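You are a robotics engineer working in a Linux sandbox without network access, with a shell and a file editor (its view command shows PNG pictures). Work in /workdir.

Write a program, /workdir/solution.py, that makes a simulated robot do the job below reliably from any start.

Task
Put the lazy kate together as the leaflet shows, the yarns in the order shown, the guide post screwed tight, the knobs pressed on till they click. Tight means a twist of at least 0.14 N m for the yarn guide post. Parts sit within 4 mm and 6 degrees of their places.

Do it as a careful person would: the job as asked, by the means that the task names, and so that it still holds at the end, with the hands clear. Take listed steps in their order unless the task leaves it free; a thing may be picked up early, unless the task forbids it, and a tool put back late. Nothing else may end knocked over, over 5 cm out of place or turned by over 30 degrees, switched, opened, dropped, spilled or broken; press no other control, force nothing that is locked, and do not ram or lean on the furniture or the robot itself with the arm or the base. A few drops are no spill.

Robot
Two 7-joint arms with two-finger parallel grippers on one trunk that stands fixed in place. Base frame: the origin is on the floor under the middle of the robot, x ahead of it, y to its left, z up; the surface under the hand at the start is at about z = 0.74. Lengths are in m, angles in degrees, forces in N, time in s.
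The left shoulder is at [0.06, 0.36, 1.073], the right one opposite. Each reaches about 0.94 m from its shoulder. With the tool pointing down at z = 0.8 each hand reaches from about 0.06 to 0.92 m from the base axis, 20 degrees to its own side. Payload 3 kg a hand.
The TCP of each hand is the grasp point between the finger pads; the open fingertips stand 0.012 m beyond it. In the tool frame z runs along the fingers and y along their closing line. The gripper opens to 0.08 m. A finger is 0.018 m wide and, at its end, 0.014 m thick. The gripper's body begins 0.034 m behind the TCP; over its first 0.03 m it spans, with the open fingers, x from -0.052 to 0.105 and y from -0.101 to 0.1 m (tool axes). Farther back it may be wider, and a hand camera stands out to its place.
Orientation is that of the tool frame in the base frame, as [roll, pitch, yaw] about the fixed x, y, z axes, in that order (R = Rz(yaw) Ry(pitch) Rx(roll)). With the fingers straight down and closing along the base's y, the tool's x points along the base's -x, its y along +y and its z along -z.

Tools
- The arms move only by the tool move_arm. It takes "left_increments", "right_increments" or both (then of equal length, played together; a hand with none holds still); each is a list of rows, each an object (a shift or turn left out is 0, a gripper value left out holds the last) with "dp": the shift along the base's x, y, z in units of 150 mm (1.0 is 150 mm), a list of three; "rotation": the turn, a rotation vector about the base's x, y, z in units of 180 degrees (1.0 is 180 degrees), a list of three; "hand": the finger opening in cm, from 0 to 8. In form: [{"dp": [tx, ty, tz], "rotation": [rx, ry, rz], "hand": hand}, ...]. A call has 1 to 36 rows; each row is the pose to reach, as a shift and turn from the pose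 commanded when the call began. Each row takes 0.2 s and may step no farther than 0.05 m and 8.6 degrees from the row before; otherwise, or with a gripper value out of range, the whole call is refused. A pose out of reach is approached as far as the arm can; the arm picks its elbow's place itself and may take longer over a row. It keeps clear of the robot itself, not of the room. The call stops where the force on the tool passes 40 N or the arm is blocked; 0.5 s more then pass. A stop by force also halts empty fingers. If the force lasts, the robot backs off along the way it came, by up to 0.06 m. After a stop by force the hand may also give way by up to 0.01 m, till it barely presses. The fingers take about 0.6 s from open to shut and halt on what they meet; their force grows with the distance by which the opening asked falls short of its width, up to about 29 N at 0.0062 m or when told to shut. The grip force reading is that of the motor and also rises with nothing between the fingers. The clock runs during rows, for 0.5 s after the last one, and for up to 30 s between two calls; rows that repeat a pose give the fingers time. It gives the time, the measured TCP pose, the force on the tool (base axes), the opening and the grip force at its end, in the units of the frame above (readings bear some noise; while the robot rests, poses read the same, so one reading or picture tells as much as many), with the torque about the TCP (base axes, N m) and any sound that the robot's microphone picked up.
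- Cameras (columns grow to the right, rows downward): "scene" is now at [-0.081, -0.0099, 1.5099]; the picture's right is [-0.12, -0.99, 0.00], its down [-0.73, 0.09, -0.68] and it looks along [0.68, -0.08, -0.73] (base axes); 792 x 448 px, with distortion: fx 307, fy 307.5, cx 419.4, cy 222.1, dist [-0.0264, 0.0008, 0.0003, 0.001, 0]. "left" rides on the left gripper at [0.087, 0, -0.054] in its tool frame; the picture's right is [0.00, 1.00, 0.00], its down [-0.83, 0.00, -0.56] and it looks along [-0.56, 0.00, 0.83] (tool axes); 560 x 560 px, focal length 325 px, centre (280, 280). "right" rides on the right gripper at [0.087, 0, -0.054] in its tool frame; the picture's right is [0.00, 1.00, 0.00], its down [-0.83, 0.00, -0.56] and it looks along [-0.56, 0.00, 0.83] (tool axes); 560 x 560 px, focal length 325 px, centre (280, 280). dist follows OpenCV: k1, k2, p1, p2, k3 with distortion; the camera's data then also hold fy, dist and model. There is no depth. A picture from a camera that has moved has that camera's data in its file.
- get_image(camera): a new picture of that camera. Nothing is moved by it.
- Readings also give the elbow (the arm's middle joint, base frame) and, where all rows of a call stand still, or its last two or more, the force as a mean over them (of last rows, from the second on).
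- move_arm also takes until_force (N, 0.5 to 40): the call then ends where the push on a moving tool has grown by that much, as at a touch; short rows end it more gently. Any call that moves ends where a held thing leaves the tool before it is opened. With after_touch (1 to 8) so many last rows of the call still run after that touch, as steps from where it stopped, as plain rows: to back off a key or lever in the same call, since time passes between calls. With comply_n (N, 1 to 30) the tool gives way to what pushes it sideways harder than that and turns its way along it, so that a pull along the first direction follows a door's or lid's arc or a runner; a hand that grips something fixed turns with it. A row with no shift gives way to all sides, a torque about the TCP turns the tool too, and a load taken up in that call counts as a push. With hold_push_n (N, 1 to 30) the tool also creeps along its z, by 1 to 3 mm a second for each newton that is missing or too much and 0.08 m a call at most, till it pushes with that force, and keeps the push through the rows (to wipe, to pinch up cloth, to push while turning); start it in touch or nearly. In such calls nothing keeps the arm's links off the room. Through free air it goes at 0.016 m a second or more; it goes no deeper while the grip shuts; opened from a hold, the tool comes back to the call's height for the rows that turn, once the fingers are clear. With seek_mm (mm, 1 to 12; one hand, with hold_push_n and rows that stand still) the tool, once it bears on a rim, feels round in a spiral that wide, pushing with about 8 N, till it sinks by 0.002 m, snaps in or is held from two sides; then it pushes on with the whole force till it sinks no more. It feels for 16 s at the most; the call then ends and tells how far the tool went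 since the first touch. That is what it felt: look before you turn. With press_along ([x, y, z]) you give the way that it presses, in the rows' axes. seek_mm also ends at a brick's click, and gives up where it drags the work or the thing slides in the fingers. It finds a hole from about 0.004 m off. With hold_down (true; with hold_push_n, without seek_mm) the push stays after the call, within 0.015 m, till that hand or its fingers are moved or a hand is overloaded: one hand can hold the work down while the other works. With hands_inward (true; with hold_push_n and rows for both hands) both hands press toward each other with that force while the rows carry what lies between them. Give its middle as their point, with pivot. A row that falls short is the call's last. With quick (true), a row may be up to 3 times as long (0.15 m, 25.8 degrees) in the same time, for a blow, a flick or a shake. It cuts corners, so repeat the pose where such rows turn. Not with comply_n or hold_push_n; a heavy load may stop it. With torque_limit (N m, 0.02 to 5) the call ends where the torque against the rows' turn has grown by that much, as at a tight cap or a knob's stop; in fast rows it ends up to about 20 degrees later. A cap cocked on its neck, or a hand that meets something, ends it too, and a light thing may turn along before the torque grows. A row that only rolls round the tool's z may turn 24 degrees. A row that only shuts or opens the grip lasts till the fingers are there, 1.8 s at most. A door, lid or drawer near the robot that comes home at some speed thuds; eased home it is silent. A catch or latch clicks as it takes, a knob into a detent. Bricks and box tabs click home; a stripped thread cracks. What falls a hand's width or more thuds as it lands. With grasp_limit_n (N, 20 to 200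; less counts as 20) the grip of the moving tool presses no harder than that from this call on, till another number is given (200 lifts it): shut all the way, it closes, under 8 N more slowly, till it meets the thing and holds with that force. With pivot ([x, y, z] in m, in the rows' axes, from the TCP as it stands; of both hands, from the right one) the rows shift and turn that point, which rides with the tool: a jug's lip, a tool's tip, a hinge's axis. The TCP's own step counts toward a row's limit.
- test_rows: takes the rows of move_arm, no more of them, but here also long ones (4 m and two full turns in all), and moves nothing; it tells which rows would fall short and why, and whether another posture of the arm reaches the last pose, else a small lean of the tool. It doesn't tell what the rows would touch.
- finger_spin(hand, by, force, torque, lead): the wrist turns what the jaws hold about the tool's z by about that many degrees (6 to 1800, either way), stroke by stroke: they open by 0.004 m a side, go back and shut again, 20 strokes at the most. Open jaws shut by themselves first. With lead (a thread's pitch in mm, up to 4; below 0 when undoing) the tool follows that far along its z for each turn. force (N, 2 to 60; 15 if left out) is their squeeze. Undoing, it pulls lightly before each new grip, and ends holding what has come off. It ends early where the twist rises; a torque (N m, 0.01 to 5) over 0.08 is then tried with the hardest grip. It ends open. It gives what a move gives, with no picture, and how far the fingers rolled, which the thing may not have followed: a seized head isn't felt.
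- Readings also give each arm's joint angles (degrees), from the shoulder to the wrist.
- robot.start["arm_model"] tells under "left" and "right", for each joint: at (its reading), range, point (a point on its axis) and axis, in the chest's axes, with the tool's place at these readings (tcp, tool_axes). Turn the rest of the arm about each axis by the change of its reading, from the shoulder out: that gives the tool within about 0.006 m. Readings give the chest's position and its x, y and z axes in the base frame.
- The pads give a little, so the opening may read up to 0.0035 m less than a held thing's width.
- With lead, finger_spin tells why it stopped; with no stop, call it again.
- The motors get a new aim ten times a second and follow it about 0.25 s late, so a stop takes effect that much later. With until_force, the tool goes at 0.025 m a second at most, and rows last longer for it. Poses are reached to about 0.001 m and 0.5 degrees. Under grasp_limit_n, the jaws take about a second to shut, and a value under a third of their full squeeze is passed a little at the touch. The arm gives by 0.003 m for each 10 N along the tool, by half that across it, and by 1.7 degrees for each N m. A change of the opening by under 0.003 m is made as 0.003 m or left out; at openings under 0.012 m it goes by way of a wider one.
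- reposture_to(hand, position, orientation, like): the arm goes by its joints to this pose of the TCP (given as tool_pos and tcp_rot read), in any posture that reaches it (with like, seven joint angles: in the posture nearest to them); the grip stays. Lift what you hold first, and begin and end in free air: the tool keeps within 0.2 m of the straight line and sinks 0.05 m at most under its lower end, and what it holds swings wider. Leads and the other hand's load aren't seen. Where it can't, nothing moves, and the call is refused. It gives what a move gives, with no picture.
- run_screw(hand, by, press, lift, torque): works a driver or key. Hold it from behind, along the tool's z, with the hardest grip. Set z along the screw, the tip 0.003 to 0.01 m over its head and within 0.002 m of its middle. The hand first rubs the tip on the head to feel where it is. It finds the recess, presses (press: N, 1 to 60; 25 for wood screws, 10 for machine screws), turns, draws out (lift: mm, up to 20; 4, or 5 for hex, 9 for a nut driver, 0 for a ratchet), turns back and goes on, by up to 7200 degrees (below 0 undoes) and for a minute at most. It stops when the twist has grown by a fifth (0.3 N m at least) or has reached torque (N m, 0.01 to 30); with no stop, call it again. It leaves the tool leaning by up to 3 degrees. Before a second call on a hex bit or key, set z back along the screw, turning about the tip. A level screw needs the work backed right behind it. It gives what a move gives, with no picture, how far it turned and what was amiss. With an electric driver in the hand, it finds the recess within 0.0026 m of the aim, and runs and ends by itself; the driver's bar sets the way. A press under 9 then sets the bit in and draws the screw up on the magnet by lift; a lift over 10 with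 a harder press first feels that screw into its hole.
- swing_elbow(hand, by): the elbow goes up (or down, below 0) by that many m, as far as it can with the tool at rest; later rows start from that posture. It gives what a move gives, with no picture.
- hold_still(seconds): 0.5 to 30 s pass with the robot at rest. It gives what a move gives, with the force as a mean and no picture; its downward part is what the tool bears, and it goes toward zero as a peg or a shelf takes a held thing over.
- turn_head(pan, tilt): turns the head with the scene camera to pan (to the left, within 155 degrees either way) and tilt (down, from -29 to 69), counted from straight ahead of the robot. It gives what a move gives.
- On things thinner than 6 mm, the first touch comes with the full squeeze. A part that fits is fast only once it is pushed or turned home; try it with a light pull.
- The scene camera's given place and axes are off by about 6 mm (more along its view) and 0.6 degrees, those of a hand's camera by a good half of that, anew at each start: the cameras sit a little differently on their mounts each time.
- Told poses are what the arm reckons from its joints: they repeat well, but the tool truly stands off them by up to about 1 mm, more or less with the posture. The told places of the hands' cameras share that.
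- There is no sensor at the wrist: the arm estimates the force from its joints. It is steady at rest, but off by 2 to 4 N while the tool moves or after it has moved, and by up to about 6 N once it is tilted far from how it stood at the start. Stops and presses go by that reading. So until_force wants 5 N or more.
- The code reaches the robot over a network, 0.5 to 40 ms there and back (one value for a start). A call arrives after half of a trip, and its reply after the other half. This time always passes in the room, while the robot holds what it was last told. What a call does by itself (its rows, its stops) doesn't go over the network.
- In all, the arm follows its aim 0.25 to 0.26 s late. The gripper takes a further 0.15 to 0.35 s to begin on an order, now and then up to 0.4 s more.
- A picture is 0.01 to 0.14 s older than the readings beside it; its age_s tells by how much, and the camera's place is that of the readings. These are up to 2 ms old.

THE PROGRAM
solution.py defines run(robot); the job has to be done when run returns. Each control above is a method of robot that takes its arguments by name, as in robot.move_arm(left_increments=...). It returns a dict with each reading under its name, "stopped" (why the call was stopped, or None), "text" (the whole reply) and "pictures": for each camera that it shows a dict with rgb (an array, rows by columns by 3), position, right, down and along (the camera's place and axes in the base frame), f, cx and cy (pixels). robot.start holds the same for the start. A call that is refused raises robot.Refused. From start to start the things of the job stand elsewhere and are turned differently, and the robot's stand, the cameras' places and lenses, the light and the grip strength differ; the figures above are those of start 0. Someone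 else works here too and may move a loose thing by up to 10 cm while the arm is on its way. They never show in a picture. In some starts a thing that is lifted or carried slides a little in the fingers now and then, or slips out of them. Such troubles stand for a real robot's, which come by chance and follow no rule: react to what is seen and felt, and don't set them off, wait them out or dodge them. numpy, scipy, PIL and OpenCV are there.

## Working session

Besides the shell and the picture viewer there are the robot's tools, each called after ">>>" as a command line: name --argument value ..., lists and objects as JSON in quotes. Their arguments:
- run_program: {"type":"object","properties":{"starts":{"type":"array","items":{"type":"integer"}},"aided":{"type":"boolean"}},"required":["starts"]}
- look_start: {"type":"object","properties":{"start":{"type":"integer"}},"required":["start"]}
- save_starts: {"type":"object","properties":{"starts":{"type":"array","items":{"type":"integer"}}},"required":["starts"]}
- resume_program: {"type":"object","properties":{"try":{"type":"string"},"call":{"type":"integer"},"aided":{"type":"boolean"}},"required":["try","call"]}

Start 0 reads:
clock: 0.0
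left_tool_pos: [0.5012, 0.3582, 1.0198]
left_tcp_rot: [180.0, 0.0, 180.0]
left_ft_force: [0.0, 0.0, 0.0]
left_ft_torque: [0.0, 0.0, 0.0]
left_finger_gap: 0.0801
left_gripper_force: 0.2
left_joint angles: [-1.8, -14.5, 2.0, 142.8, 0.6, 51.8, -0.3]
left_elbow: [0.0611, 0.3569, 1.3999]
right_tool_pos: [0.5728, -0.1239, 1.0321]
right_tcp_rot: [-180.0, 0.0, 179.9]
right_ft_force: [0.0, 0.0, 0.0]
right_ft_torque: [0.0, 0.0, 0.0]
right_finger_gap: 0.0801
right_gripper_force: 0.0
right_joint angles: [20.0, 5.1, 4.9, 118.1, -0.5, 56.8, 25.1]
right_elbow: [0.161, -0.3162, 1.3797]
chest position: [-0.0001, -0.0001, 1.073]
chest axes: [[1.0, 0.0, 0.0], [0.0, 1.0, 0.0], [0.0, 0.0, 1.0]]
head pan, tilt: [-6.8, 47.1]
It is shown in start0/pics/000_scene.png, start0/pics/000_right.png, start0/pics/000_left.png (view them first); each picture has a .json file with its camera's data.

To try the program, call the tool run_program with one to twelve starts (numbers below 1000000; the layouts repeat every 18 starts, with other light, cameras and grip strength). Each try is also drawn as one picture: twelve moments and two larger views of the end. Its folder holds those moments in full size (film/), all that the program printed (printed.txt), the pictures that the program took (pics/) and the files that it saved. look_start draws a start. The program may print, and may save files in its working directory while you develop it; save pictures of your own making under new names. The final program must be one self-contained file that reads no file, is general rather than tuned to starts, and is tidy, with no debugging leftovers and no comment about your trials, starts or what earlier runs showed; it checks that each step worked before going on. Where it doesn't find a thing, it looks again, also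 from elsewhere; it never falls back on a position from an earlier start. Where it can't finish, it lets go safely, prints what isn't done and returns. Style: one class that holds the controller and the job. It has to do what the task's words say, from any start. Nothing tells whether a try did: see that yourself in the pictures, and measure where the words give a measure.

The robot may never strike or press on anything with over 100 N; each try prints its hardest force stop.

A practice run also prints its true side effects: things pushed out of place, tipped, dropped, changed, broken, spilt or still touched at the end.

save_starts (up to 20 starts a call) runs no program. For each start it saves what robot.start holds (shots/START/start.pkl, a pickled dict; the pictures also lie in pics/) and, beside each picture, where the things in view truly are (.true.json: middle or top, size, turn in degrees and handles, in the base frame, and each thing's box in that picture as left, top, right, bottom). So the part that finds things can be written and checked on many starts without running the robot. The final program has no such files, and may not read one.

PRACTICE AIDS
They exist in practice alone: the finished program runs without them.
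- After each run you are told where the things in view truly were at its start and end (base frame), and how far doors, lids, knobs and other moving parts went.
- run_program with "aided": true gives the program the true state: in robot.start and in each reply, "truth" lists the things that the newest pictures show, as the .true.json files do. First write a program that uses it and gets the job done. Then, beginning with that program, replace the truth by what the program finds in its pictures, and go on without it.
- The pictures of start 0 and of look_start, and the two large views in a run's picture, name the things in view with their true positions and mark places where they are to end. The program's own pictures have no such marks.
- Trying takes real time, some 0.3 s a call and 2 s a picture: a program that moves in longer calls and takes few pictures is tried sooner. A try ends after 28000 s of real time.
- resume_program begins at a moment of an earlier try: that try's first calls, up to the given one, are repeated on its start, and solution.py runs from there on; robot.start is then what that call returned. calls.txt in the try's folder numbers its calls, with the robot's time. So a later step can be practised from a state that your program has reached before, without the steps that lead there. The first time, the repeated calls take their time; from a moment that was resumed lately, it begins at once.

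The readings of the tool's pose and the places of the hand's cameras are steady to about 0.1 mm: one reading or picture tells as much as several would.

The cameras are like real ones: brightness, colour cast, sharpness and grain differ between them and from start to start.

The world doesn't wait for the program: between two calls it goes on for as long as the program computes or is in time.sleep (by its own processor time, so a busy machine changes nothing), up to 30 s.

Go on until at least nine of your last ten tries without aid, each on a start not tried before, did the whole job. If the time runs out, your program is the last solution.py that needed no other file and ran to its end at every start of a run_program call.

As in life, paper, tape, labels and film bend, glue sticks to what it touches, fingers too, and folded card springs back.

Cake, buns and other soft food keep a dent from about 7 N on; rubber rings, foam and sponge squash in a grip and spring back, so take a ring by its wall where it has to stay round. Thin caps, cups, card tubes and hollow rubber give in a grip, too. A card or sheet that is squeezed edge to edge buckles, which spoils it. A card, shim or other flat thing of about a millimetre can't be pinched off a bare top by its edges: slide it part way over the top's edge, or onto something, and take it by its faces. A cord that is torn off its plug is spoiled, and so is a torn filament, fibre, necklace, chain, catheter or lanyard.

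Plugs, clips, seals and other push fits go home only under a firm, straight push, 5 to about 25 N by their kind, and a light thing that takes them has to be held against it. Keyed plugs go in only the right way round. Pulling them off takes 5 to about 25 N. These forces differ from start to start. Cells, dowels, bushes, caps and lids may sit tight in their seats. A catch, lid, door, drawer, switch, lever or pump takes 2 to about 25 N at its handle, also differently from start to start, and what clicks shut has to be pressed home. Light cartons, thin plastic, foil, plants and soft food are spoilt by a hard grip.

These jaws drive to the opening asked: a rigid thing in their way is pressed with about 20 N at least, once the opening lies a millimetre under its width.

```bash
cd /workdir; ls -laR . | head -50; cat start0/pics/*.json; python3 -c "import sys; print(sys.version)"; pip list 2>/dev/null; nproc; free -g
```

```text
.:
total 16
drwxr-xr-x  4 agent agent 4096 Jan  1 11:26 .
drwxr-xr-x 22 root  root  4096 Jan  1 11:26 ..
drwxr-xr-x  2 agent agent 4096 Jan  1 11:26 pics
drwxr-xr-x  3 agent agent 4096 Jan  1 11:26 start0

./pics:
total 8
drwxr-xr-x 2 agent agent 4096 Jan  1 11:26 .
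drwxr-xr-x 4 agent agent 4096 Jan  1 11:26 ..

./start0:
total 12
drwxr-xr-x 3 agent agent 4096 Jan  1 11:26 .
drwxr-xr-x 4 agent agent 4096 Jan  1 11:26 ..
drwxr-xr-x 2 agent agent 4096 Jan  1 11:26 pics

./start0/pics:
total 1440
drwxr-xr-x 2 agent agent   4096 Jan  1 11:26 .
drwxr-xr-x 3 agent agent   4096 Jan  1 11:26 ..
-rw-r--r-- 1 agent agent    193 Jan  1  1970 000_left.json
-rw-r--r-- 1 agent agent 473155 Jan  1  1970 000_left.png
-rw-r--r-- 1 agent agent    196 Jan  1  1970 000_right.json
-rw-r--r-- 1 agent agent 451208 Jan  1  1970 000_right.png
-rw-r--r-- 1 agent agent    276 Jan  1  1970 000_scene.json
-rw-r--r-- 1 agent agent 520941 Jan  1  1970 000_scene.png
{"position": [0.4155, 0.3576, 1.073], "right": [-0.0003, 1.0, 0.0027], "down": [0.828, -0.0013, 0.5608], "along": [0.5608, 0.0024, -0.828], "f": 324.8, "cx": 280.0, "cy": 280.0, "age_s": 0.032}{"position": [0.4865, -0.1246, 1.0851], "right": [0.0002, 1.0, 0.0022], "down": [0.8277, -0.0013, 0.5612], "along": [0.5612, 0.0016, -0.8277], "f": 324.8, "cx": 280.0, "cy": 280.0, "age_s": 0.045}{"position": [-0.081, -0.0099, 1.5099], "right": [-0.1177, -0.9931, 0.0], "down": [-0.7272, 0.0862, -0.681], "along": [0.6763, -0.0801, -0.7322], "f": 307.0, "cx": 419.4, "cy": 222.1, "fy": 307.5, "dist": [-0.0264, 0.0008, 0.0003, 0.001, 0], "model": "radial", "age_s": 0.036}3.13.15 (main, Aug  5 2026, 12:25:43) [GCC 15.3.0]
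2
               total        used        free      shared  buff/cache   available
Mem:               3           0           3           0           0           3
Swap:              0           0           0
```

View /workdir/start0/pics/000_scene.png

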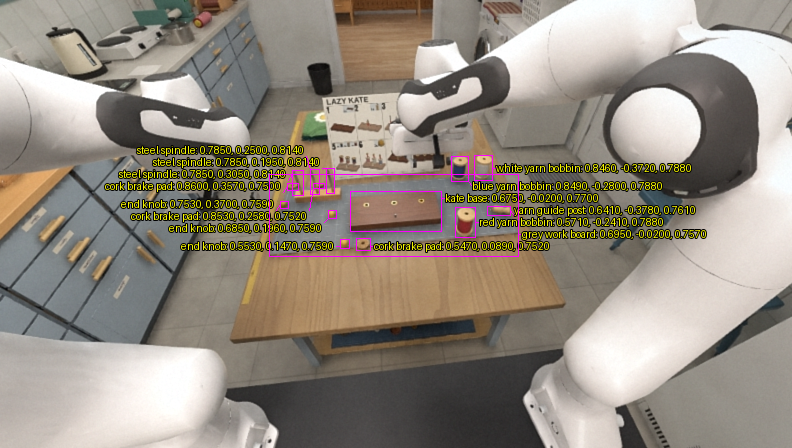

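View /workdir/start0/pics/000_right.png

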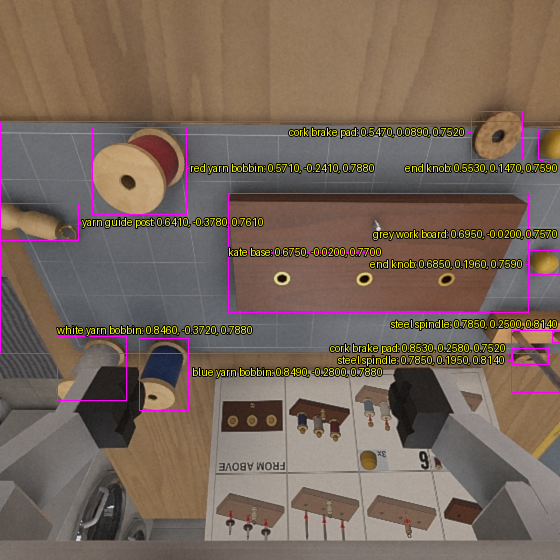

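View /workdir/start0/pics/000_left.png

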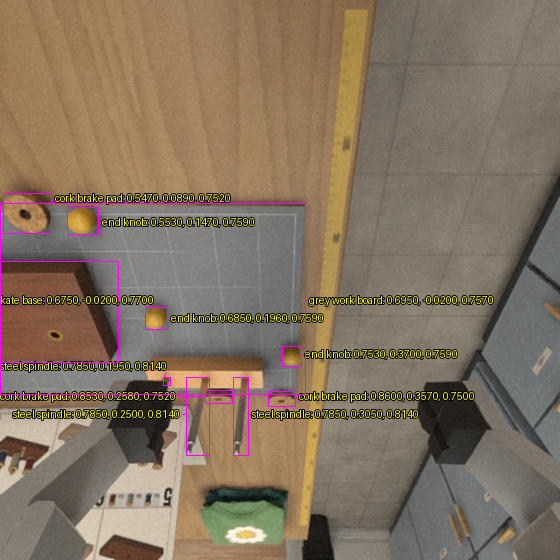

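>>> save_starts --starts '[0,1,2,3,4,5,6,7,8,9,10,11,12,13,14,15,16,17]'

```text
shots/0: start.pkl, pics/000_scene.true.json, pics/000_right.true.json, pics/000_left.true.json
shots/1: start.pkl, pics/000_scene.true.json, pics/000_right.true.json, pics/000_left.true.json
shots/2: start.pkl, pics/000_scene.true.json, pics/000_right.true.json, pics/000_left.true.json
shots/3: start.pkl, pics/000_scene.true.json, pics/000_right.true.json, pics/000_left.true.json
shots/4: start.pkl, pics/000_scene.true.json, pics/000_right.true.json, pics/000_left.true.json
shots/5: start.pkl, pics/000_scene.true.json, pics/000_right.true.json, pics/000_left.true.json
shots/6: start.pkl, pics/000_scene.true.json, pics/000_right.true.json, pics/000_left.true.json
shots/7: start.pkl, pics/000_scene.true.json, pics/000_right.true.json, pics/000_left.true.json
shots/8: start.pkl, pics/000_scene.true.json, pics/000_right.true.json, pics/000_left.true.json
shots/9: start.pkl, pics/000_scene.true.json, pics/000_right.true.json, pics/000_left.true.json
shots/10: start.pkl, pics/000_scene.true.json, pics/000_right.true.json, pics/000_left.true.json
shots/11: start.pkl, pics/000_scene.true.json, pics/000_right.true.json, pics/000_left.true.json
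shots/12: start.pkl, pics/000_scene.true.json, pics/000_right.true.json, pics/000_left.true.json
shots/13: start.pkl, pics/000_scene.true.json, pics/000_right.true.json, pics/000_left.true.json
shots/14: start.pkl, pics/000_scene.true.json, pics/000_right.true.json, pics/000_left.true.json
shots/15: start.pkl, pics/000_scene.true.json, pics/000_right.true.json, pics/000_left.true.json
shots/16: start.pkl, pics/000_scene.true.json, pics/000_right.true.json, pics/000_left.true.json
shots/17: start.pkl, pics/000_scene.true.json, pics/000_right.true.json, pics/000_left.true.json
```

```bash
cd /workdir; python3 -c "
import numpy, scipy, PIL, cv2
print(numpy.__version__, scipy.__version__, PIL.__version__, cv2.__version__)"; python3 -c "import matplotlib; print(matplotlib.__version__)"; which gcc g++; python3 -m pip list 2>/dev/null
```

```text
2.3.5 1.16.1 12.3.0 4.12.0Traceback (most recent call last):
  File "<string>", line 1, in <module>
    import matplotlib; print(matplotlib.__version__)
    ^^^^^^^^^^^^^^^^^
ModuleNotFoundError: No module named 'matplotlib'
which: no gcc in (/usr/local/sbin:/usr/local/bin:/usr/sbin:/usr/bin:/sbin:/bin)
which: no g++ in (/usr/local/sbin:/usr/local/bin:/usr/sbin:/usr/bin:/sbin:/bin)
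```

```bash
cd /workdir; ls -R shots/0; cat shots/0/pics/000_scene.true.json; echo; python3 -c "
import pickle
s=pickle.load(open('shots/0/start.pkl','rb'))
for k,v in s.items():
    if k=='pictures':
        for c,p in v.items(): print(c,{a:(b if a!='rgb' else b.shape) for a,b in p.items()})
    else: print(k,repr(v))
"
```

```text
shots/0:
pics
start.pkl

shots/0/pics:
000_left.json
000_left.png
000_left.true.json
000_right.json
000_right.png
000_right.true.json
000_scene.json
000_scene.png
000_scene.true.json
{"time_s": 0.0, "things": [{"name": "steel spindle", "centre": [0.785, 0.195, 0.814], "size": [0.01, 0.01, 0.127], "yaw": -90.0, "tilt": 0, "foot_top_z": [0.751, 0.878], "box": [326, 168, 334, 193]}, {"name": "cork brake pad", "centre": [0.547, 0.089, 0.752], "size": [0.042, 0.04, 0.009], "yaw": -137.0, "tilt": 0, "foot_top_z": [0.748, 0.757], "box": [356, 238, 370, 250]}, {"name": "red yarn bobbin", "centre": [0.571, -0.241, 0.788], "size": [0.056, 0.053, 0.08], "yaw": 52.0, "tilt": 0, "foot_top_z": [0.748, 0.828], "box": [455, 207, 475, 237]}, {"name": "steel spindle", "centre": [0.785, 0.25, 0.814], "size": [0.01, 0.01, 0.127], "yaw": -90.0, "tilt": 0, "foot_top_z": [0.751, 0.878], "box": [310, 169, 319, 194]}, {"name": "cork brake pad", "centre": [0.86, 0.357, 0.75], "size": [0.042, 0.04, 0.009], "yaw": -106.0, "tilt": 15, "foot_top_z": [0.739, 0.761], "box": [287, 183, 298, 190]}, {"name": "white yarn bobbin", "centre": [0.846, -0.372, 0.788], "size": [0.056, 0.053, 0.08], "yaw": 47.0, "tilt": 0, "foot_top_z": [0.748, 0.828], "box": [474, 155, 492, 180]}, {"name": "steel spindle", "centre": [0.785, 0.305, 0.814], "size": [0.01, 0.01, 0.127], "yaw": -90.0, "tilt": 0, "foot_top_z": [0.751, 0.878], "box": [292, 170, 303, 195]}, {"name": "cork brake pad", "centre":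 [0.853, 0.258, 0.752], "size": [0.042, 0.04, 0.009], "yaw": 64.0, "tilt": 22, "foot_top_z": [0.738, 0.766], "box": [313, 183, 324, 188]}, {"name": "blue yarn bobbin", "centre": [0.849, -0.28, 0.788], "size": [0.056, 0.053, 0.08], "yaw": 111.0, "tilt": 0, "foot_top_z": [0.748, 0.828], "box": [451, 156, 468, 181]}, {"name": "end knob", "centre": [0.685, 0.196, 0.759], "size": [0.025, 0.025, 0.022], "yaw": 93.0, "tilt": 0, "foot_top_z": [0.748, 0.77], "box": [328, 210, 336, 218]}, {"name": "end knob", "centre": [0.553, 0.147, 0.759], "size": [0.025, 0.025, 0.022], "yaw": -41.0, "tilt": 0, "foot_top_z": [0.748, 0.77], "box": [340, 239, 349, 248]}, {"name": "end knob", "centre": [0.753, 0.37, 0.759], "size": [0.025, 0.025, 0.022], "yaw": -6.0, "tilt": 0, "foot_top_z": [0.748, 0.77], "box": [280, 201, 288, 208]}, {"name": "yarn guide post", "centre": [0.641, -0.378, 0.761], "size": [0.028, 0.027, 0.075], "yaw": 161.0, "tilt": 91, "foot_top_z": [0.747, 0.775], "box": [487, 206, 510, 215]}, {"name": "kate base", "centre": [0.675, -0.02, 0.77], "size": [0.3, 0.14, 0.044], "yaw": -90.0, "tilt": 0, "foot_top_z": [0.748, 0.792], "box": [350, 191, 441, 231]}, {"name": "grey work board", "centre": [0.695, -0.02, 0.757], "size": [0.8, 0.31, 0.034], "yaw": -90.0, "tilt": 0, "foot_top_z": [0.74, 0.774], "box": [269, 174, 518, 256]}]}
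stopped None
text 'clock: 0.0\nleft_tool_pos: [0.5012, 0.3582, 1.0198]\nleft_tcp_rot: [180.0, 0.0, 180.0]\nleft_ft_force: [0.0, 0.0, 0.0]\nleft_ft_torque: [0.0, 0.0, 0.0]\nleft_finger_gap: 0.0801\nleft_gripper_force: 0.2\nleft_joint angles: [-1.8, -14.5, 2.0, 142.8, 0.6, 51.8, -0.3]\nleft_elbow: [0.0611, 0.3569, 1.3999]\nright_tool_pos: [0.5728, -0.1239, 1.0321]\nright_tcp_rot: [-180.0, 0.0, 179.9]\nright_ft_force: [0.0, 0.0, 0.0]\nright_ft_torque: [0.0, 0.0, 0.0]\nright_finger_gap: 0.0801\nright_gripper_force: 0.0\nright_joint angles: [20.0, 5.1, 4.9, 118.1, -0.5, 56.8, 25.1]\nright_elbow: [0.161, -0.3162, 1.3797]\nchest position: [-0.0001, -0.0001, 1.073]\nchest axes: [[1.0, 0.0, 0.0], [0.0, 1.0, 0.0], [0.0, 0.0, 1.0]]\nhead pan, tilt: [-6.8, 47.1]'
clock 0.0
left_tool_pos [0.5012, 0.3582, 1.0198]
left_tcp_rot [180.0, 0.0, 180.0]
left_ft_force [0.0, 0.0, 0.0]
left_ft_torque [0.0, 0.0, 0.0]
left_finger_gap 0.0801
left_gripper_force 0.2
left_joint angles [-1.8, -14.5, 2.0, 142.8, 0.6, 51.8, -0.3]
left_elbow [0.0611, 0.3569, 1.3999]
right_tool_pos [0.5728, -0.1239, 1.0321]
right_tcp_rot [-180.0, 0.0, 179.9]
right_ft_force [0.0, 0.0, 0.0]
right_ft_torque [0.0, 0.0, 0.0]
right_finger_gap 0.0801
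right_gripper_force 0.0
right_joint angles [20.0, 5.1, 4.9, 118.1, -0.5, 56.8, 25.1]
right_elbow [0.161, -0.3162, 1.3797]
chest position [-0.0001, -0.0001, 1.073]
chest axes [[1.0, 0.0, 0.0], [0.0, 1.0, 0.0], [0.0, 0.0, 1.0]]
head pan, tilt [-6.8, 47.1]
scene {'position': array([-0.081 , -0.0099,  1.5099]), 'right': array([-0.1177, -0.9931,  0.    ]), 'down': array([-0.7272,  0.0862, -0.681 ]), 'along': array([ 0.6763, -0.0801, -0.7322]), 'f': 307.0, 'cx': 419.4, 'cy': 222.1, 'fy': 307.5, 'dist': array([-0.0264,  0.0008,  0.0003,  0.001 ,  0.    ]), 'model': 'radial', 'age_s': 0.036, 'rgb': (448, 792, 3)}
right {'position': array([ 0.4865, -0.1246,  1.0851]), 'right': array([2.0e-04, 1.0e+00, 2.2e-03]), 'down': array([ 0.8277, -0.0013,  0.5612]), 'along': array([ 0.5612,  0.0016, -0.8277]), 'f': 324.8, 'cx': 280.0, 'cy': 280.0, 'age_s': 0.045, 'rgb': (560, 560, 3)}
left {'position': array([0.4155, 0.3576, 1.073 ]), 'right': array([-3.0e-04,  1.0e+00,  2.7e-03]), 'down': array([ 0.828 , -0.0013,  0.5608]), 'along': array([ 0.5608,  0.0024, -0.828 ]), 'f': 324.8, 'cx': 280.0, 'cy': 280.0, 'age_s': 0.032, 'rgb': (560, 560, 3)}
arm_model {'left': {'at': [-1.77, -14.54, 1.98, 142.75, 0.6, 51.8, -0.25], 'range': [[-164.0, 164.0], [-99.0, 99.0], [-164.0, 164.0], [6.0, 174.0], [-164.0, 164.0], [-33.0, 179.0], [-209.0, 119.0]], 'point': [[0.06, 0.36, 0.0], [0.06, 0.36, 0.0], [-0.0193, 0.3576, 0.3059], [0.0605, 0.3572, 0.3266], [0.4133, 0.3578, 0.1539], [0.4133, 0.3578, 0.1539], [0.5013, 0.3582, 0.0468]], 'axis': [[0.0, 0.0, -1.0], [-0.0308, 0.9995, 0.0], [0.251, 0.0077, -0.968], [0.0026, 1.0, 0.0087], [-0.7857, -0.0033, 0.6186], [-0.0039, 1.0, 0.0004], [0.0002, -0.0004, 1.0]], 'slides': [False, False, False, False, False, False, False], 'tcp': [0.5013, 0.3582, -0.0532], 'tool_axes':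 [[-1.0, 0.0005, 0.0002], [0.0005, 1.0, 0.0004], [-0.0002, 0.0004, -1.0]]}, 'right': {'at': [19.97, 5.1, 4.86, 118.15, -0.52, 56.76, 25.14], 'range': [[-164.0, 164.0], [-99.0, 99.0], [-164.0, 164.0], [6.0, 174.0], [-164.0, 164.0], [-33.0, 179.0], [-209.0, 119.0]], 'point': [[0.06, -0.36, 0.0], [0.06, -0.36, 0.0], [0.0864, -0.3504, 0.3147], [0.161, -0.3159, 0.3074], [0.4932, -0.1612, 0.166], [0.4932, -0.1612, 0.166], [0.5729, -0.1239, 0.059]], 'axis': [[0.0, 0.0, 1.0], [-0.3415, 0.9399, 0.0], [0.0836, 0.0304, 0.996], [-0.4195, 0.9077, 0.0075], [0.7576, 0.3547, -0.548], [-0.424, 0.9057, 0.0], [0.0002, 0.0001, -1.0]], 'slides': [False, False, False, False, False, False, False], 'tcp': [0.5729, -0.1239, -0.041], 'tool_axes': [[-1.0, 0.001, -0.0002], [0.001, 1.0, 0.0001], [0.0002, 0.0001, -1.0]]}}
```

```bash
cd /workdir; mkdir -p dev; cat > dev/lay.py <<'E'
import json,pickle,sys
for i in range(18):
    th={}
    for c in ['scene','left','right']:
        for t in json.load(open(f'shots/{i}/pics/000_{c}.true.json'))['things']:
            th[(t['name'],tuple(t['centre']))]=t
    s=pickle.load(open(f'shots/{i}/start.pkl','rb'))
    print('==',i,s['left_tool_pos'],s['right_tool_pos'],s['left_tcp_rot'],s['right_tcp_rot'],s['head pan, tilt'],s['chest position'])
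    for k in sorted(th):
        t=th[k]; print('  ',t['name'][:14].ljust(14),t['centre'],t['size'] if i<3 or 'base' in k[0] or 'board' in k[0] else '',t['yaw'],t['tilt'])
E
python3 dev/lay.py | head -170
```

```text
== 0 [0.5012, 0.3582, 1.0198] [0.5728, -0.1239, 1.0321] [180.0, 0.0, 180.0] [-180.0, 0.0, 179.9] [-6.8, 47.1] [-0.0001, -0.0001, 1.073]
   blue yarn bobb [0.849, -0.28, 0.788] [0.056, 0.053, 0.08] 111.0 0
   cork brake pad [0.547, 0.089, 0.752] [0.042, 0.04, 0.009] -137.0 0
   cork brake pad [0.853, 0.258, 0.752] [0.042, 0.04, 0.009] 64.0 22
   cork brake pad [0.86, 0.357, 0.75] [0.042, 0.04, 0.009] -106.0 15
   end knob       [0.553, 0.147, 0.759] [0.025, 0.025, 0.022] -41.0 0
   end knob       [0.685, 0.196, 0.759] [0.025, 0.025, 0.022] 93.0 0
   end knob       [0.753, 0.37, 0.759] [0.025, 0.025, 0.022] -6.0 0
   grey work boar [0.695, -0.02, 0.757] [0.8, 0.31, 0.034] -90.0 0
   kate base      [0.675, -0.02, 0.77] [0.3, 0.14, 0.044] -90.0 0
   red yarn bobbi [0.571, -0.241, 0.788] [0.056, 0.053, 0.08] 52.0 0
   steel spindle  [0.785, 0.195, 0.814] [0.01, 0.01, 0.127] -90.0 0
   steel spindle  [0.785, 0.25, 0.814] [0.01, 0.01, 0.127] -90.0 0
   steel spindle  [0.785, 0.305, 0.814] [0.01, 0.01, 0.127] -90.0 0
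   white yarn bob [0.846, -0.372, 0.788] [0.056, 0.053, 0.08] 47.0 0
   yarn guide pos [0.641, -0.378, 0.761] [0.028, 0.027, 0.075] 161.0 91
== 1 [0.4609, 0.3236, 1.091] [0.4788, -0.0771, 1.0464] [-180.0, 0.0, -180.0] [180.0, 0.0, -180.0] [4.5, 47.1] [-0.0002, -0.0001, 1.0729]
   blue yarn bobb [0.5, -0.26, 0.788] [0.056, 0.053, 0.08] -155.0 0
   cork brake pad [0.485, 0.227, 0.751] [0.042, 0.04, 0.009] -137.0 19
   cork brake pad [0.487, 0.149, 0.751] [0.042, 0.04, 0.009] 168.0 21
   cork brake pad [0.795, 0.251, 0.752] [0.042, 0.04, 0.009] 45.0 0
   end knob       [0.519, 0.391, 0.755] [0.025, 0.025, 0.022] 98.0 23
   end knob       [0.546, 0.186, 0.759] [0.025, 0.025, 0.022] -160.0 0
   end knob       [0.745, 0.345, 0.759] [0.025, 0.025, 0.022] 60.0 0
   grey work boar [0.645, -0.02, 0.757] [0.8, 0.31, 0.034] -90.0 0
   kate base      [0.625, -0.02, 0.77] [0.3, 0.14, 0.044] -90.0 0
   red yarn bobbi [0.734, -0.26, 0.788] [0.056, 0.053, 0.08] 135.0 0
   steel spindle  [0.735, 0.195, 0.814] [0.01, 0.01, 0.127] -90.0 0
   steel spindle  [0.735, 0.25, 0.814] [0.01, 0.01, 0.127] -90.0 0
   steel spindle  [0.735, 0.305, 0.814] [0.01, 0.01, 0.127] -90.0 0
   white yarn bob [0.753, -0.402, 0.788] [0.056, 0.053, 0.08] -14.0 0
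   yarn guide pos [0.589, -0.403, 0.761] [0.028, 0.027, 0.075] 120.0 91
== 2 [0.421, 0.2977, 1.0316] [0.4803, -0.069, 1.046] [-180.0, 0.0, 179.9] [-180.0, 0.1, 180.0] [5.9, 49.5] [0.0001, 0.0001, 1.073]
   blue yarn bobb [0.669, -0.383, 0.786] [0.056, 0.053, 0.08] 0.0 16
   cork brake pad [0.516, 0.44, 0.75] [0.042, 0.04, 0.009] -21.0 15
   cork brake pad [0.668, 0.409, 0.752] [0.042, 0.04, 0.009] -76.0 0
   cork brake pad [0.74, 0.355, 0.752] [0.042, 0.04, 0.009] -62.0 0
   end knob       [0.445, 0.082, 0.759] [0.025, 0.025, 0.022] 156.0 0
   end knob       [0.474, 0.219, 0.759] [0.025, 0.025, 0.022] -52.0 0
   end knob       [0.592, 0.295, 0.759] [0.025, 0.025, 0.022] 102.0 0
   grey work boar [0.595, 0.03, 0.757] [0.8, 0.31, 0.034] -90.0 0
   kate base      [0.575, 0.03, 0.77] [0.3, 0.14, 0.044] -90.0 0
   red yarn bobbi [0.444, -0.077, 0.788] [0.056, 0.053, 0.08] 69.0 0
   steel spindle  [0.685, 0.245, 0.814] [0.01, 0.01, 0.127] -90.0 0
   steel spindle  [0.685, 0.3, 0.814] [0.01, 0.01, 0.127] -90.0 0
   steel spindle  [0.685, 0.355, 0.814] [0.01, 0.01, 0.127] -90.0 0
   white yarn bob [0.449, -0.223, 0.788] [0.056, 0.053, 0.08] 151.0 0
   yarn guide pos [0.485, -0.361, 0.761] [0.028, 0.027, 0.075] -31.0 91
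== 3 [0.6548, 0.2331, 1.0522] [0.5021, -0.2676, 1.0638] [-180.0, 0.0, 180.0] [-180.0, 0.0, -179.9] [-9.0, 46.1] [-0.0002, 0.0001, 1.073]
   blue yarn bobb [0.504, -0.364, 0.788]  -154.0 0
   cork brake pad [0.502, -0.02, 0.752]  106.0 0
   cork brake pad [0.65, 0.035, 0.752]  -90.0 0
   cork brake pad [0.807, 0.166, 0.751]  -3.0 17
   end knob       [0.554, 0.014, 0.759]  91.0 0
   end knob       [0.63, 0.228, 0.759]  23.0 0
   end knob       [0.677, 0.214, 0.759]  -7.0 0
   grey work boar [0.645, -0.17, 0.757] [0.8, 0.31, 0.034] -90.0 0
   kate base      [0.625, -0.17, 0.77] [0.3, 0.14, 0.044] -90.0 0
   red yarn bobbi [0.751, -0.436, 0.788]  -16.0 0
   steel spindle  [0.735, 0.045, 0.814]  -90.0 0
   steel spindle  [0.735, 0.1, 0.814]  -90.0 0
   steel spindle  [0.735, 0.155, 0.814]  -90.0 0
   white yarn bob [0.627, -0.478, 0.788]  75.0 0
   yarn guide pos [0.6, -0.556, 0.761]  36.0 91
== 4 [0.4746, 0.3554, 1.0205] [0.6166, -0.1459, 1.0263] [-179.9, -0.1, -179.9] [179.9, 0.1, -180.0] [1.8, 48.0] [0.0, 0.0, 1.0728]
   blue yarn bobb [0.602, -0.298, 0.788]  1.0 0
   cork brake pad [0.504, 0.243, 0.752]  -43.0 0
   cork brake pad [0.512, 0.429, 0.752]  132.0 0
   cork brake pad [0.586, 0.376, 0.752]  -85.0 0
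   end knob       [0.583, 0.232, 0.759]  137.0 0
   end knob       [0.725, 0.309, 0.759]  -111.0 0
   end knob       [0.738, 0.4, 0.759]  48.0 0
   grey work boar [0.595, 0.03, 0.757] [0.8, 0.31, 0.034] -90.0 0
   kate base      [0.575, 0.03, 0.77] [0.3, 0.14, 0.044] -90.0 0
   lazy kate leaf [0.892, 0.043, 0.873]  -86.0 0
   red yarn bobbi [0.586, -0.22, 0.788]  -96.0 0
   steel spindle  [0.685, 0.245, 0.814]  -90.0 0
   steel spindle  [0.685, 0.3, 0.814]  -90.0 0
   steel spindle  [0.685, 0.355, 0.814]  -90.0 0
   white yarn bob [0.502, -0.177, 0.788]  28.0 0
   yarn guide pos [0.472, -0.282, 0.761]  121.0 91
== 5 [0.5212, 0.1593, 1.0731] [0.6073, -0.3259, 1.058] [-180.0, 0.1, 179.8] [-180.0, -0.1, 179.9] [-9.2, 47.0] [0.0001, -0.0001, 1.0731]
   blue yarn bobb [0.634, -0.535, 0.785]  54.0 14
   cork brake pad [0.485, -0.065, 0.751]  14.0 19
   cork brake pad [0.776, 0.263, 0.752]  144.0 0
   cork brake pad [0.793, 0.123, 0.752]  114.0 0
   end knob       [0.492, -0.178, 0.759]  -169.0 0
   end knob       [0.581, 0.173, 0.759]  -61.0 0
   end knob       [0.656, 0.247, 0.759]  13.0 0
   grey work boar [0.645, -0.12, 0.757] [0.8, 0.31, 0.034] -90.0 0
   kate base      [0.625, -0.12, 0.77] [0.3, 0.14, 0.044] -90.0 0
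   lazy kate leaf [0.931, -0.148, 0.873]  -87.0 0
   red yarn bobbi [0.603, -0.332, 0.788]  -64.0 0
   steel spindle  [0.735, 0.095, 0.814]  -90.0 0
   steel spindle  [0.735, 0.15, 0.814]  -90.0 0
   steel spindle  [0.735, 0.205, 0.814]  -90.0 0
   white yarn bob [0.814, -0.492, 0.786]  -59.0 15
   yarn guide pos [0.502, -0.432, 0.761]  -128.0 91
== 6 [0.4814, 0.3074, 1.0187] [0.5713, -0.1471, 1.0484] [180.0, -0.1, -180.0] [-180.0, 0.0, -180.0] [-2.2, 48.2] [-0.0, 0.0001, 1.0733]
   blue yarn bobb [0.747, -0.292, 0.788]  -31.0 0
   cork brake pad [0.443, 0.026, 0.752]  84.0 0
   cork brake pad [0.576, 0.181, 0.752]  -93.0 0
   cork brake pad [0.621, 0.391, 0.75]  78.0 15
   end knob       [0.398, 0.135, 0.751]  60.0 180
   end knob       [0.564, 0.364, 0.759]  -38.0 0
   end knob       [0.723, 0.339, 0.759]  168.0 0
   grey work boar [0.595, -0.02, 0.757] [0.8, 0.31, 0.034] -90.0 0
   kate base      [0.575, -0.02, 0.77] [0.3, 0.14, 0.044] -90.0 0
   lazy kate leaf [0.884, -0.02, 0.873]  -90.0 0
   red yarn bobbi [0.653, -0.418, 0.788]  2.0 0
   steel spindle  [0.685, 0.195, 0.814]  -90.0 0
   steel spindle  [0.685, 0.25, 0.814]  -90.0 0
   steel spindle  [0.685, 0.305, 0.814]  -90.0 0
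   white yarn bob [0.575, -0.31, 0.788]  63.0 0
   yarn guide pos [0.45, -0.309, 0.761]  -27.0 91
== 7 [0.5098, 0.2625, 1.001] [0.4757, -0.1939, 1.0859] [180.0, 0.0, -180.0] [180.0, 0.0, 179.9] [-9.0, 45.8] [-0.0001, -0.0001, 1.073]
   blue yarn bobb [0.847, -0.414, 0.788]  -139.0 0
   cork brake pad [0.545, 0.042, 0.752]  165.0 0
   cork brake pad [0.585, 0.128, 0.752]  19.0 0
   cork brake pad [0.846, 0.283, 0.752]  -99.0 0
   end knob       [0.561, -0.084, 0.759]  -69.0 0
   end knob       [0.641, 0.107, 0.759]  -80.0 0
   end knob       [0.662, 0.16, 0.759]  -90.0 0
   grey work boar [0.695, -0.07, 0.757] [0.8, 0.31, 0.034] -90.0 0
   kate base      [0.675, -0.07, 0.77] [0.3, 0.14, 0.044] -90.0 0
   red yarn bobbi [0.783, -0.332, 0.788]  7.0 0
   steel spindle  [0.785, 0.145, 0.814]  -90.0 0
   steel spindle  [0.785, 0.2, 0.814]  -90.0 0
   steel spindle  [0.785, 0.255, 0.814]  -90.0 0
   white yarn bob [0.678, -0.422, 0.788]  80.0 0
   yarn guide pos [0.564, -0.424, 0.761]  -28.0 91
== 8 [0.4318, 0.2895, 1.0736] [0.5047, -0.1397, 1.0014] [180.0, -0.1, -180.0] [179.9, 0.0, 179.8] [2.3, 47.7] [0.0001, -0.0001, 1.0732]
   blue yarn bobb [0.698, -0.437, 0.785]  40.0 13
   cork brake pad [0.461, 0.017, 0.752]  0.0 0
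   cork brake pad [0.511, 0.244, 0.752]  -100.0 0
   cork brake pad [0.594, 0.37, 0.752]  -133.0 0
   end knob       [0.508, 0.182, 0.759]  119.0 0
   end knob       [0.513, 0.371, 0.759]  149.0 0
   end knob       [0.728, 0.223, 0.759]  66.0 0
   grey work boar [0.595, -0.02, 0.757] [0.8, 0.31, 0.034] -90.0 0
   kate base      [0.575, -0.02, 0.77] [0.3, 0.14, 0.044] -90.0 0
   lazy kate leaf [0.884, -0.002, 0.873]  -89.0 0
   red yarn bobbi [0.664, -0.25, 0.788]  121.0 0
   steel spindle  [0.685, 0.195, 0.814]  -90.0 0
   steel spindle  [0.685, 0.25, 0.814]  -90.0 0
   steel spindle  [0.685, 0.305, 0.814]  -90.0 0
   white yarn bob [0.479, -0.26, 0.788]  132.0 0
   yarn guide pos [0.539, -0.35, 0.761]  161.0 91
== 9 [0.4543, 0.3247, 1.0551] [0.4065, -0.0554, 1.0608] [-180.0, 0.0, -179.9] [-180.0, 0.0, -180.0] [2.9, 48.7] [0.0001, 0.0001, 1.0731]
   blue yarn bobb [0.722, -0.258, 0.788]  32.0 0
   cork brake pad [0.503, 0.244, 0.752]  -47.0 0
   cork brake pad [0.641, 0.345, 0.752]  -113.0 0
   cork brake pad [0.748, 0.209, 0.752]  -166.0 0
   end knob       [0.419, 0.021, 0.752]  -92.0 90
   end knob       [0.453, 0.402, 0.752]  1.0 90
   end knob       [0.454, 0.155, 0.759]  123.0 0
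   grey work boar [0.595, -0.02, 0.757] [0.8, 0.31, 0.034] -90.0 0
   kate base      [0.575, -0.02, 0.77] [0.3, 0.14, 0.044] -90.0 0
   red yarn bobbi [0.459, -0.112, 0.788]  176.0 0
   steel spindle  [0.685, 0.195, 0.814]  -90.0 0
   steel spindle  [0.685, 0.25, 0.814]  -90.0 0
   steel spindle  [0.685, 0.305, 0.814]  -90.0 0
   white yarn bob [0.451, -0.216, 0.788]  72.0 0
   yarn guide pos [0.516, -0.323, 0.761]  -51.0 91
== 10 [0.536, 0.2041, 1.0655] [0.5255, -0.2136, 1.1002] [180.0, 0.0, 180.0] [180.0, 0.0, 179.9] [-5.3, 47.8] [-0.0001, -0.0001, 1.0729]
   blue yarn bobb [0.577, -0.487, 0.788]  -7.0 0
   cork brake pad [0.444, -0.127, 0.752]  79.0 0
   cork brake pad [0.636, 0.192, 0.752]  148.0 0
   cork brake pad [0.656, 0.277, 0.752]  157.0 0
   end knob       [0.492, 0.192, 0.759]  -16.0 0Exception ignored on flushing sys.stdout:
BrokenPipeError: [Errno 32] Broken pipe
```

```bash
cd /workdir; cat > dev/mont.py <<'E'
from PIL import Image
import numpy as np, pickle
ims=[]
for i in range(18):
    s=pickle.load(open(f'shots/{i}/start.pkl','rb'))
    ims.append(Image.fromarray(s['pictures']['scene']['rgb']))
for k in range(3):
    M=Image.new('RGB',(792*2,448*3))
    for j in range(6):
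        M.paste(ims[k*6+j],((j%2)*792,(j//2)*448))
    M.save(f'dev/m{k}.png')
E
python3 dev/mont.py
```

```text
(no output)
```

View /workdir/dev/m0.png

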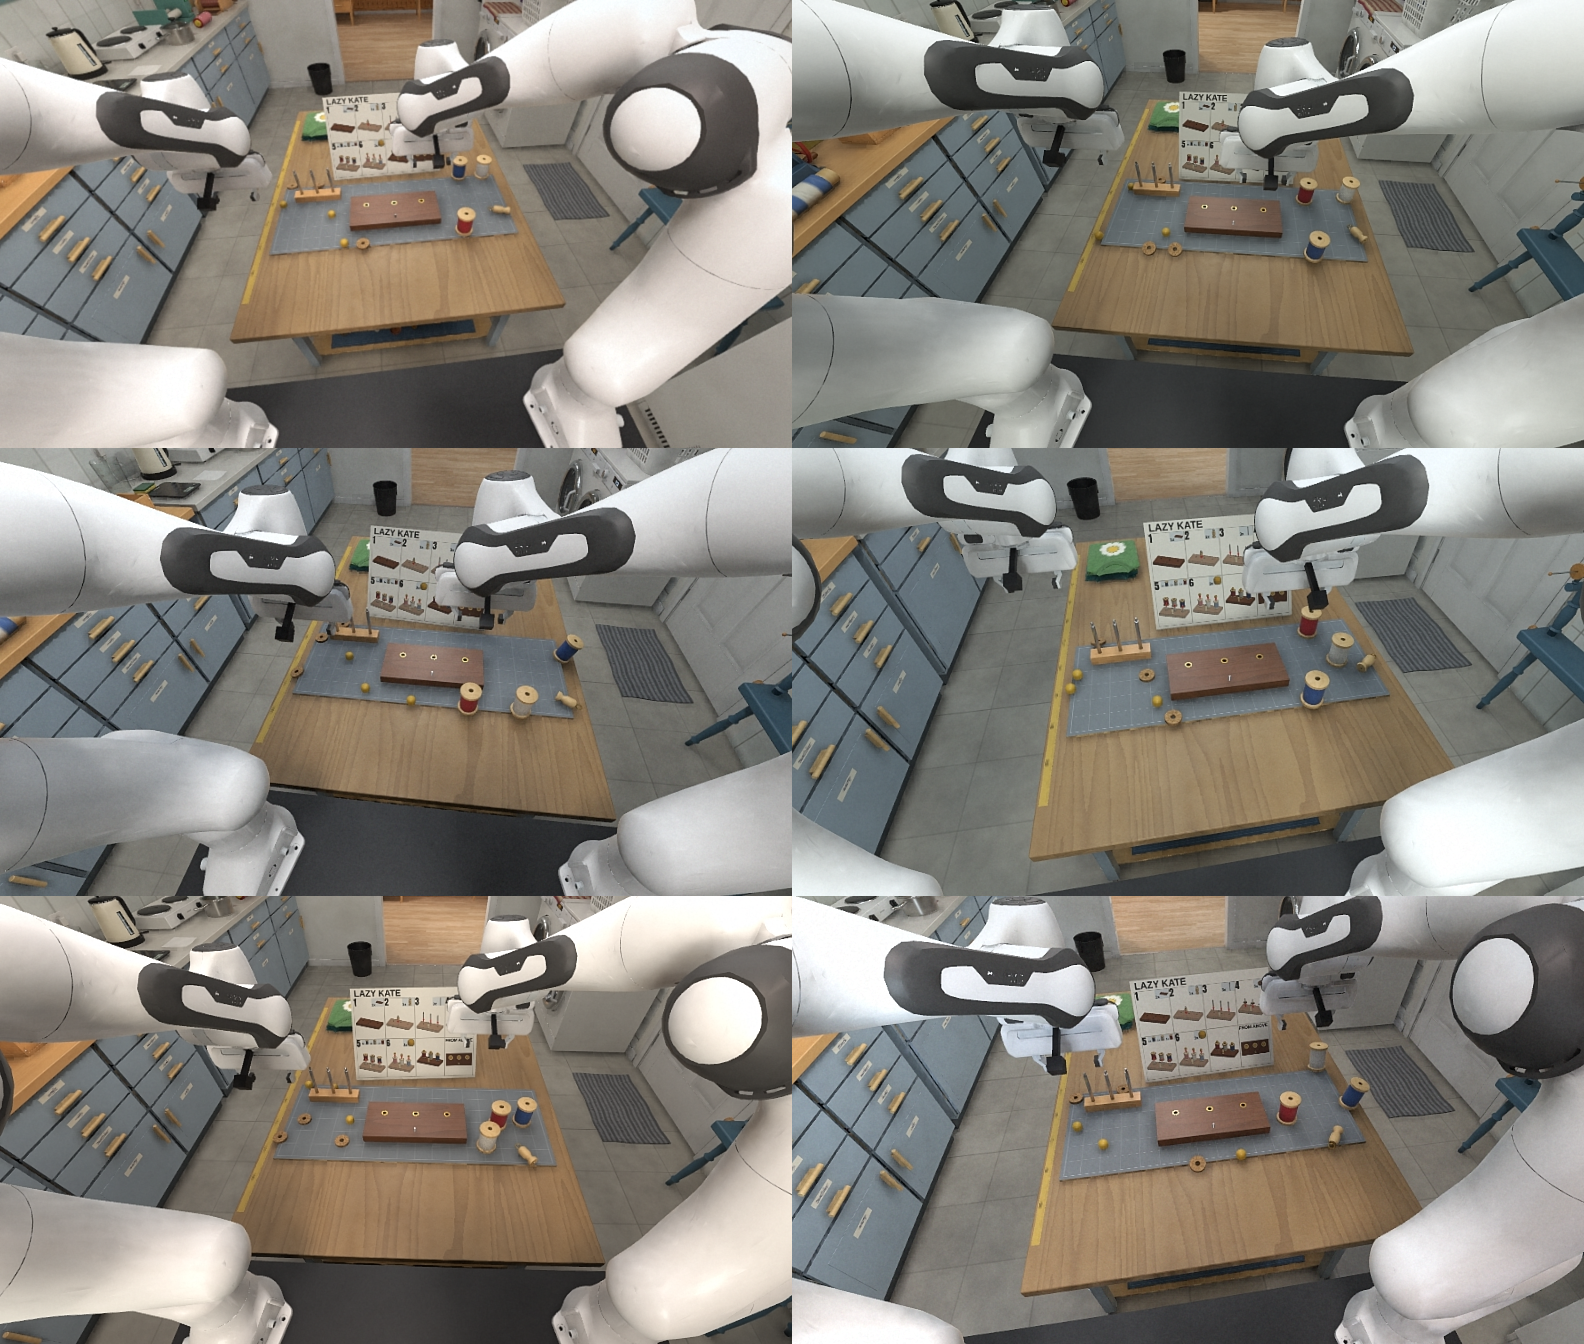

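```bash
cd /workdir; cat > dev/lay.py <<'E'
import json,pickle,sys,glob,os
ids=[int(a) for a in sys.argv[1:]] or range(18)
for i in ids:
    th={}
    for c in ['scene','left','right']:
        for t in json.load(open(f'shots/{i}/pics/000_{c}.true.json'))['things']:
            th[(t['name'],tuple(t['centre']))]=t
    b=[t for t in th.values() if t['name']=='kate base'][0]
    bx,by=b['centre'][:2]
    out=f"{i}: base {bx},{by} yaw{b['yaw']:.0f} "
    for k in sorted(th):
        t=th[k]
        n=t['name'].split()[0]
        if n in('kate','grey','steel'): continue
        out+=f"| {n[:4]} {1000*(t['centre'][0]-bx):.0f},{1000*(t['centre'][1]-by):.0f}"+(f" z{1000*t['centre'][2]:.0f} T{t['tilt']}" if t['tilt'] and n!='yarn' else '')+(f" y{t['yaw']:.0f} t{t['tilt']}" if n in('yarn','lazy') else '')+' '
    print(out)
E
python3 dev/lay.py; grep -h -o '{"name": "lazy[^}]*}' shots/4/pics/*.true.json
```

```text
0: base 0.675,-0.02 yaw-90 | blue 174,-260 | cork -128,109 | cork 178,278 z752 T22 | cork 185,377 z750 T15 | end -122,167 | end 10,216 | end 78,390 | red -104,-221 | whit 171,-352 | yarn -34,-358 y161 t91 
1: base 0.625,-0.02 yaw-90 | blue -125,-240 | cork -140,247 z751 T19 | cork -138,169 z751 T21 | cork 170,271 | end -106,411 z755 T23 | end -79,206 | end 120,365 | red 109,-240 | whit 128,-382 | yarn -36,-383 y120 t91 
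2: base 0.575,0.03 yaw-90 | blue 94,-413 z786 T16 | cork -59,410 z750 T15 | cork 93,379 | cork 165,325 | end -130,52 | end -101,189 | end 17,265 | red -131,-107 | whit -126,-253 | yarn -90,-391 y-31 t91 
3: base 0.625,-0.17 yaw-90 | blue -121,-194 | cork -123,150 | cork 25,205 | cork 182,336 z751 T17 | end -71,184 | end 5,398 | end 52,384 | red 126,-266 | whit 2,-308 | yarn -25,-386 y36 t91 
4: base 0.575,0.03 yaw-90 | blue 27,-328 | cork -71,213 | cork -63,399 | cork 11,346 | end 8,202 | end 150,279 | end 163,370 | lazy 317,13 y-86 t0 | red 11,-250 | whit -73,-207 | yarn -103,-312 y121 t91 
5: base 0.625,-0.12 yaw-90 | blue 9,-415 z785 T14 | cork -140,55 z751 T19 | cork 151,383 | cork 168,243 | end -133,-58 | end -44,293 | end 31,367 | lazy 306,-28 y-87 t0 | red -22,-212 | whit 189,-372 z786 T15 | yarn -123,-312 y-128 t91 
6: base 0.575,-0.02 yaw-90 | blue 172,-272 | cork -132,46 | cork 1,201 | cork 46,411 z750 T15 | end -177,155 z751 T180 | end -11,384 | end 148,359 | lazy 309,0 y-90 t0 | red 78,-398 | whit 0,-290 | yarn -125,-289 y-27 t91 
7: base 0.675,-0.07 yaw-90 | blue 172,-344 | cork -130,112 | cork -90,198 | cork 171,353 | end -114,-14 | end -34,177 | end -13,230 | red 108,-262 | whit 3,-352 | yarn -111,-354 y-28 t91 
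8: base 0.575,-0.02 yaw-90 | blue 123,-417 z785 T13 | cork -114,37 | cork -64,264 | cork 19,390 | end -67,202 | end -62,391 | end 153,243 | lazy 309,18 y-89 t0 | red 89,-230 | whit -96,-240 | yarn -36,-330 y161 t91 
9: base 0.575,-0.02 yaw-90 | blue 147,-238 | cork -72,264 | cork 66,365 | cork 173,229 | end -156,41 z752 T90 | end -122,422 z752 T90 | end -121,175 | red -116,-92 | whit -124,-196 | yarn -59,-303 y-51 t91 
10: base 0.575,-0.12 yaw-90 | blue 2,-367 | cork -131,-7 | cork 61,312 | cork 81,397 | end -83,312 | end -80,197 | end -28,370 | lazy 296,-37 y-88 t0 | red 152,-318 | whit -36,-205 | yarn -120,-332 y-49 t91 
11: base 0.575,-0.12 yaw-90 | blue -112,-265 | cork -113,223 | cork 38,376 | cork 156,396 | end -126,131 | end -26,285 | end 172,264 | lazy 313,0 y-92 t0 | red -152,-154 z785 T13 | whit -120,21 | yarn -112,-344 y29 t91 
12: base 0.675,-0.12 yaw-90 | blue 12,-341 | cork -76,366 | cork 71,395 | cork 182,363 z751 T17 | end -99,238 | end 37,257 | end 165,261 | red -121,-194 | whit 92,-377 | yarn -76,-324 y-126 t91 
13: base 0.575,-0.07 yaw-90 | blue 173,-339 | cork -42,331 | cork 39,308 | cork 167,299 | end -148,130 z755 T22 | end -115,79 | end 108,381 | lazy 316,27 y-90 t0 | red 83,-333 | whit -44,-264 | yarn -65,-327 y-105 t91 
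14: base 0.575,0.03 yaw-90 | blue 192,-269 z785 T13 | cork -139,178 z751 T20 | cork -47,404 z751 T20 | cork 159,225 | end -102,-82 | end 117,389 | end 172,296 | lazy 317,32 y-93 t0 | red 97,-386 | whit -125,-198 | yarn -61,-308 y36 t91 
15: base 0.675,-0.02 yaw-90 | blue 101,-326 | cork -120,78 | cork -106,226 | cork 15,327 | end -32,245 | end 21,412 z755 T23 | end 95,380 | red -120,-248 | whit -122,-131 | yarn -30,-365 y-159 t91 
16: base 0.575,-0.02 yaw-90 | blue -93,-232 | cork -142,203 z750 T18 | cork -48,322 | cork 170,390 | end -133,15 | end -80,389 | end 28,266 | lazy 314,53 y-89 t0 | red 188,-302 z786 T15 | whit 93,-399 | yarn -85,-331 y-105 t91 
17: base 0.575,-0.12 yaw-90 | blue -7,-215 | cork -117,-11 | cork -108,196 | cork 154,334 | end 14,214 | end 52,386 | end 159,389 | lazy 309,-35 y-91 t0 | red 66,-343 | whit -16,-328 | yarn -64,-397 y-20 t91 
{"name": "lazy kate leaflet", "centre": [0.892, 0.043, 0.873], "size": [0.42, 0.193, 0.265], "yaw": -86.0, "tilt": 0, "foot_top_z": [0.74, 1.005], "box": [0, 366, 228, 524]}
{"name": "lazy kate leaflet", "centre": [0.892, 0.043, 0.873], "size": [0.42, 0.193, 0.265], "yaw": -86.0, "tilt": 0, "foot_top_z": [0.74, 1.005], "box": [258, 294, 560, 560]}
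{"name": "lazy kate leaflet", "centre": [0.892, 0.043, 0.873], "size": [0.42, 0.193, 0.265], "yaw": -86.0, "tilt": 0, "foot_top_z": [0.74, 1.005], "box": [349, 91, 477, 185]}
```

>>> look_start --start 6

```text
clock: 0.0
left_tool_pos: [0.4814, 0.3074, 1.0187]
left_tcp_rot: [180.0, -0.1, -180.0]
left_ft_force: [0.0, 0.0, 0.0]
left_ft_torque: [0.0, 0.0, 0.0]
left_finger_gap: 0.08
left_gripper_force: 0.0
left_joint angles: [3.2, -17.4, 3.8, 145.7, 1.4, 51.8, 6.0]
left_elbow: [0.0439, 0.355, 1.3991]
right_tool_pos: [0.5713, -0.1471, 1.0484]
right_tcp_rot: [-180.0, 0.0, -180.0]
right_ft_force: [0.0, 0.0, 0.0]
right_ft_torque: [0.0, 0.0, 0.0]
right_finger_gap: 0.08
right_gripper_force: 0.0
right_joint angles: [18.1, 2.4, 4.6, 119.0, -0.2, 58.6, 22.8]
right_elbow: [0.148, -0.3241, 1.3848]
chest position: [-0.0, 0.0001, 1.0733]
chest axes: [[1.0, -0.0004, 0.0], [0.0004, 1.0, 0.0], [0.0, 0.0, 1.0]]
head pan, tilt: [-2.2, 48.2]
pictures: runs/002_start6/pics/000_scene.png, runs/002_start6/pics/000_right.png, runs/002_start6/pics/000_left.png
```

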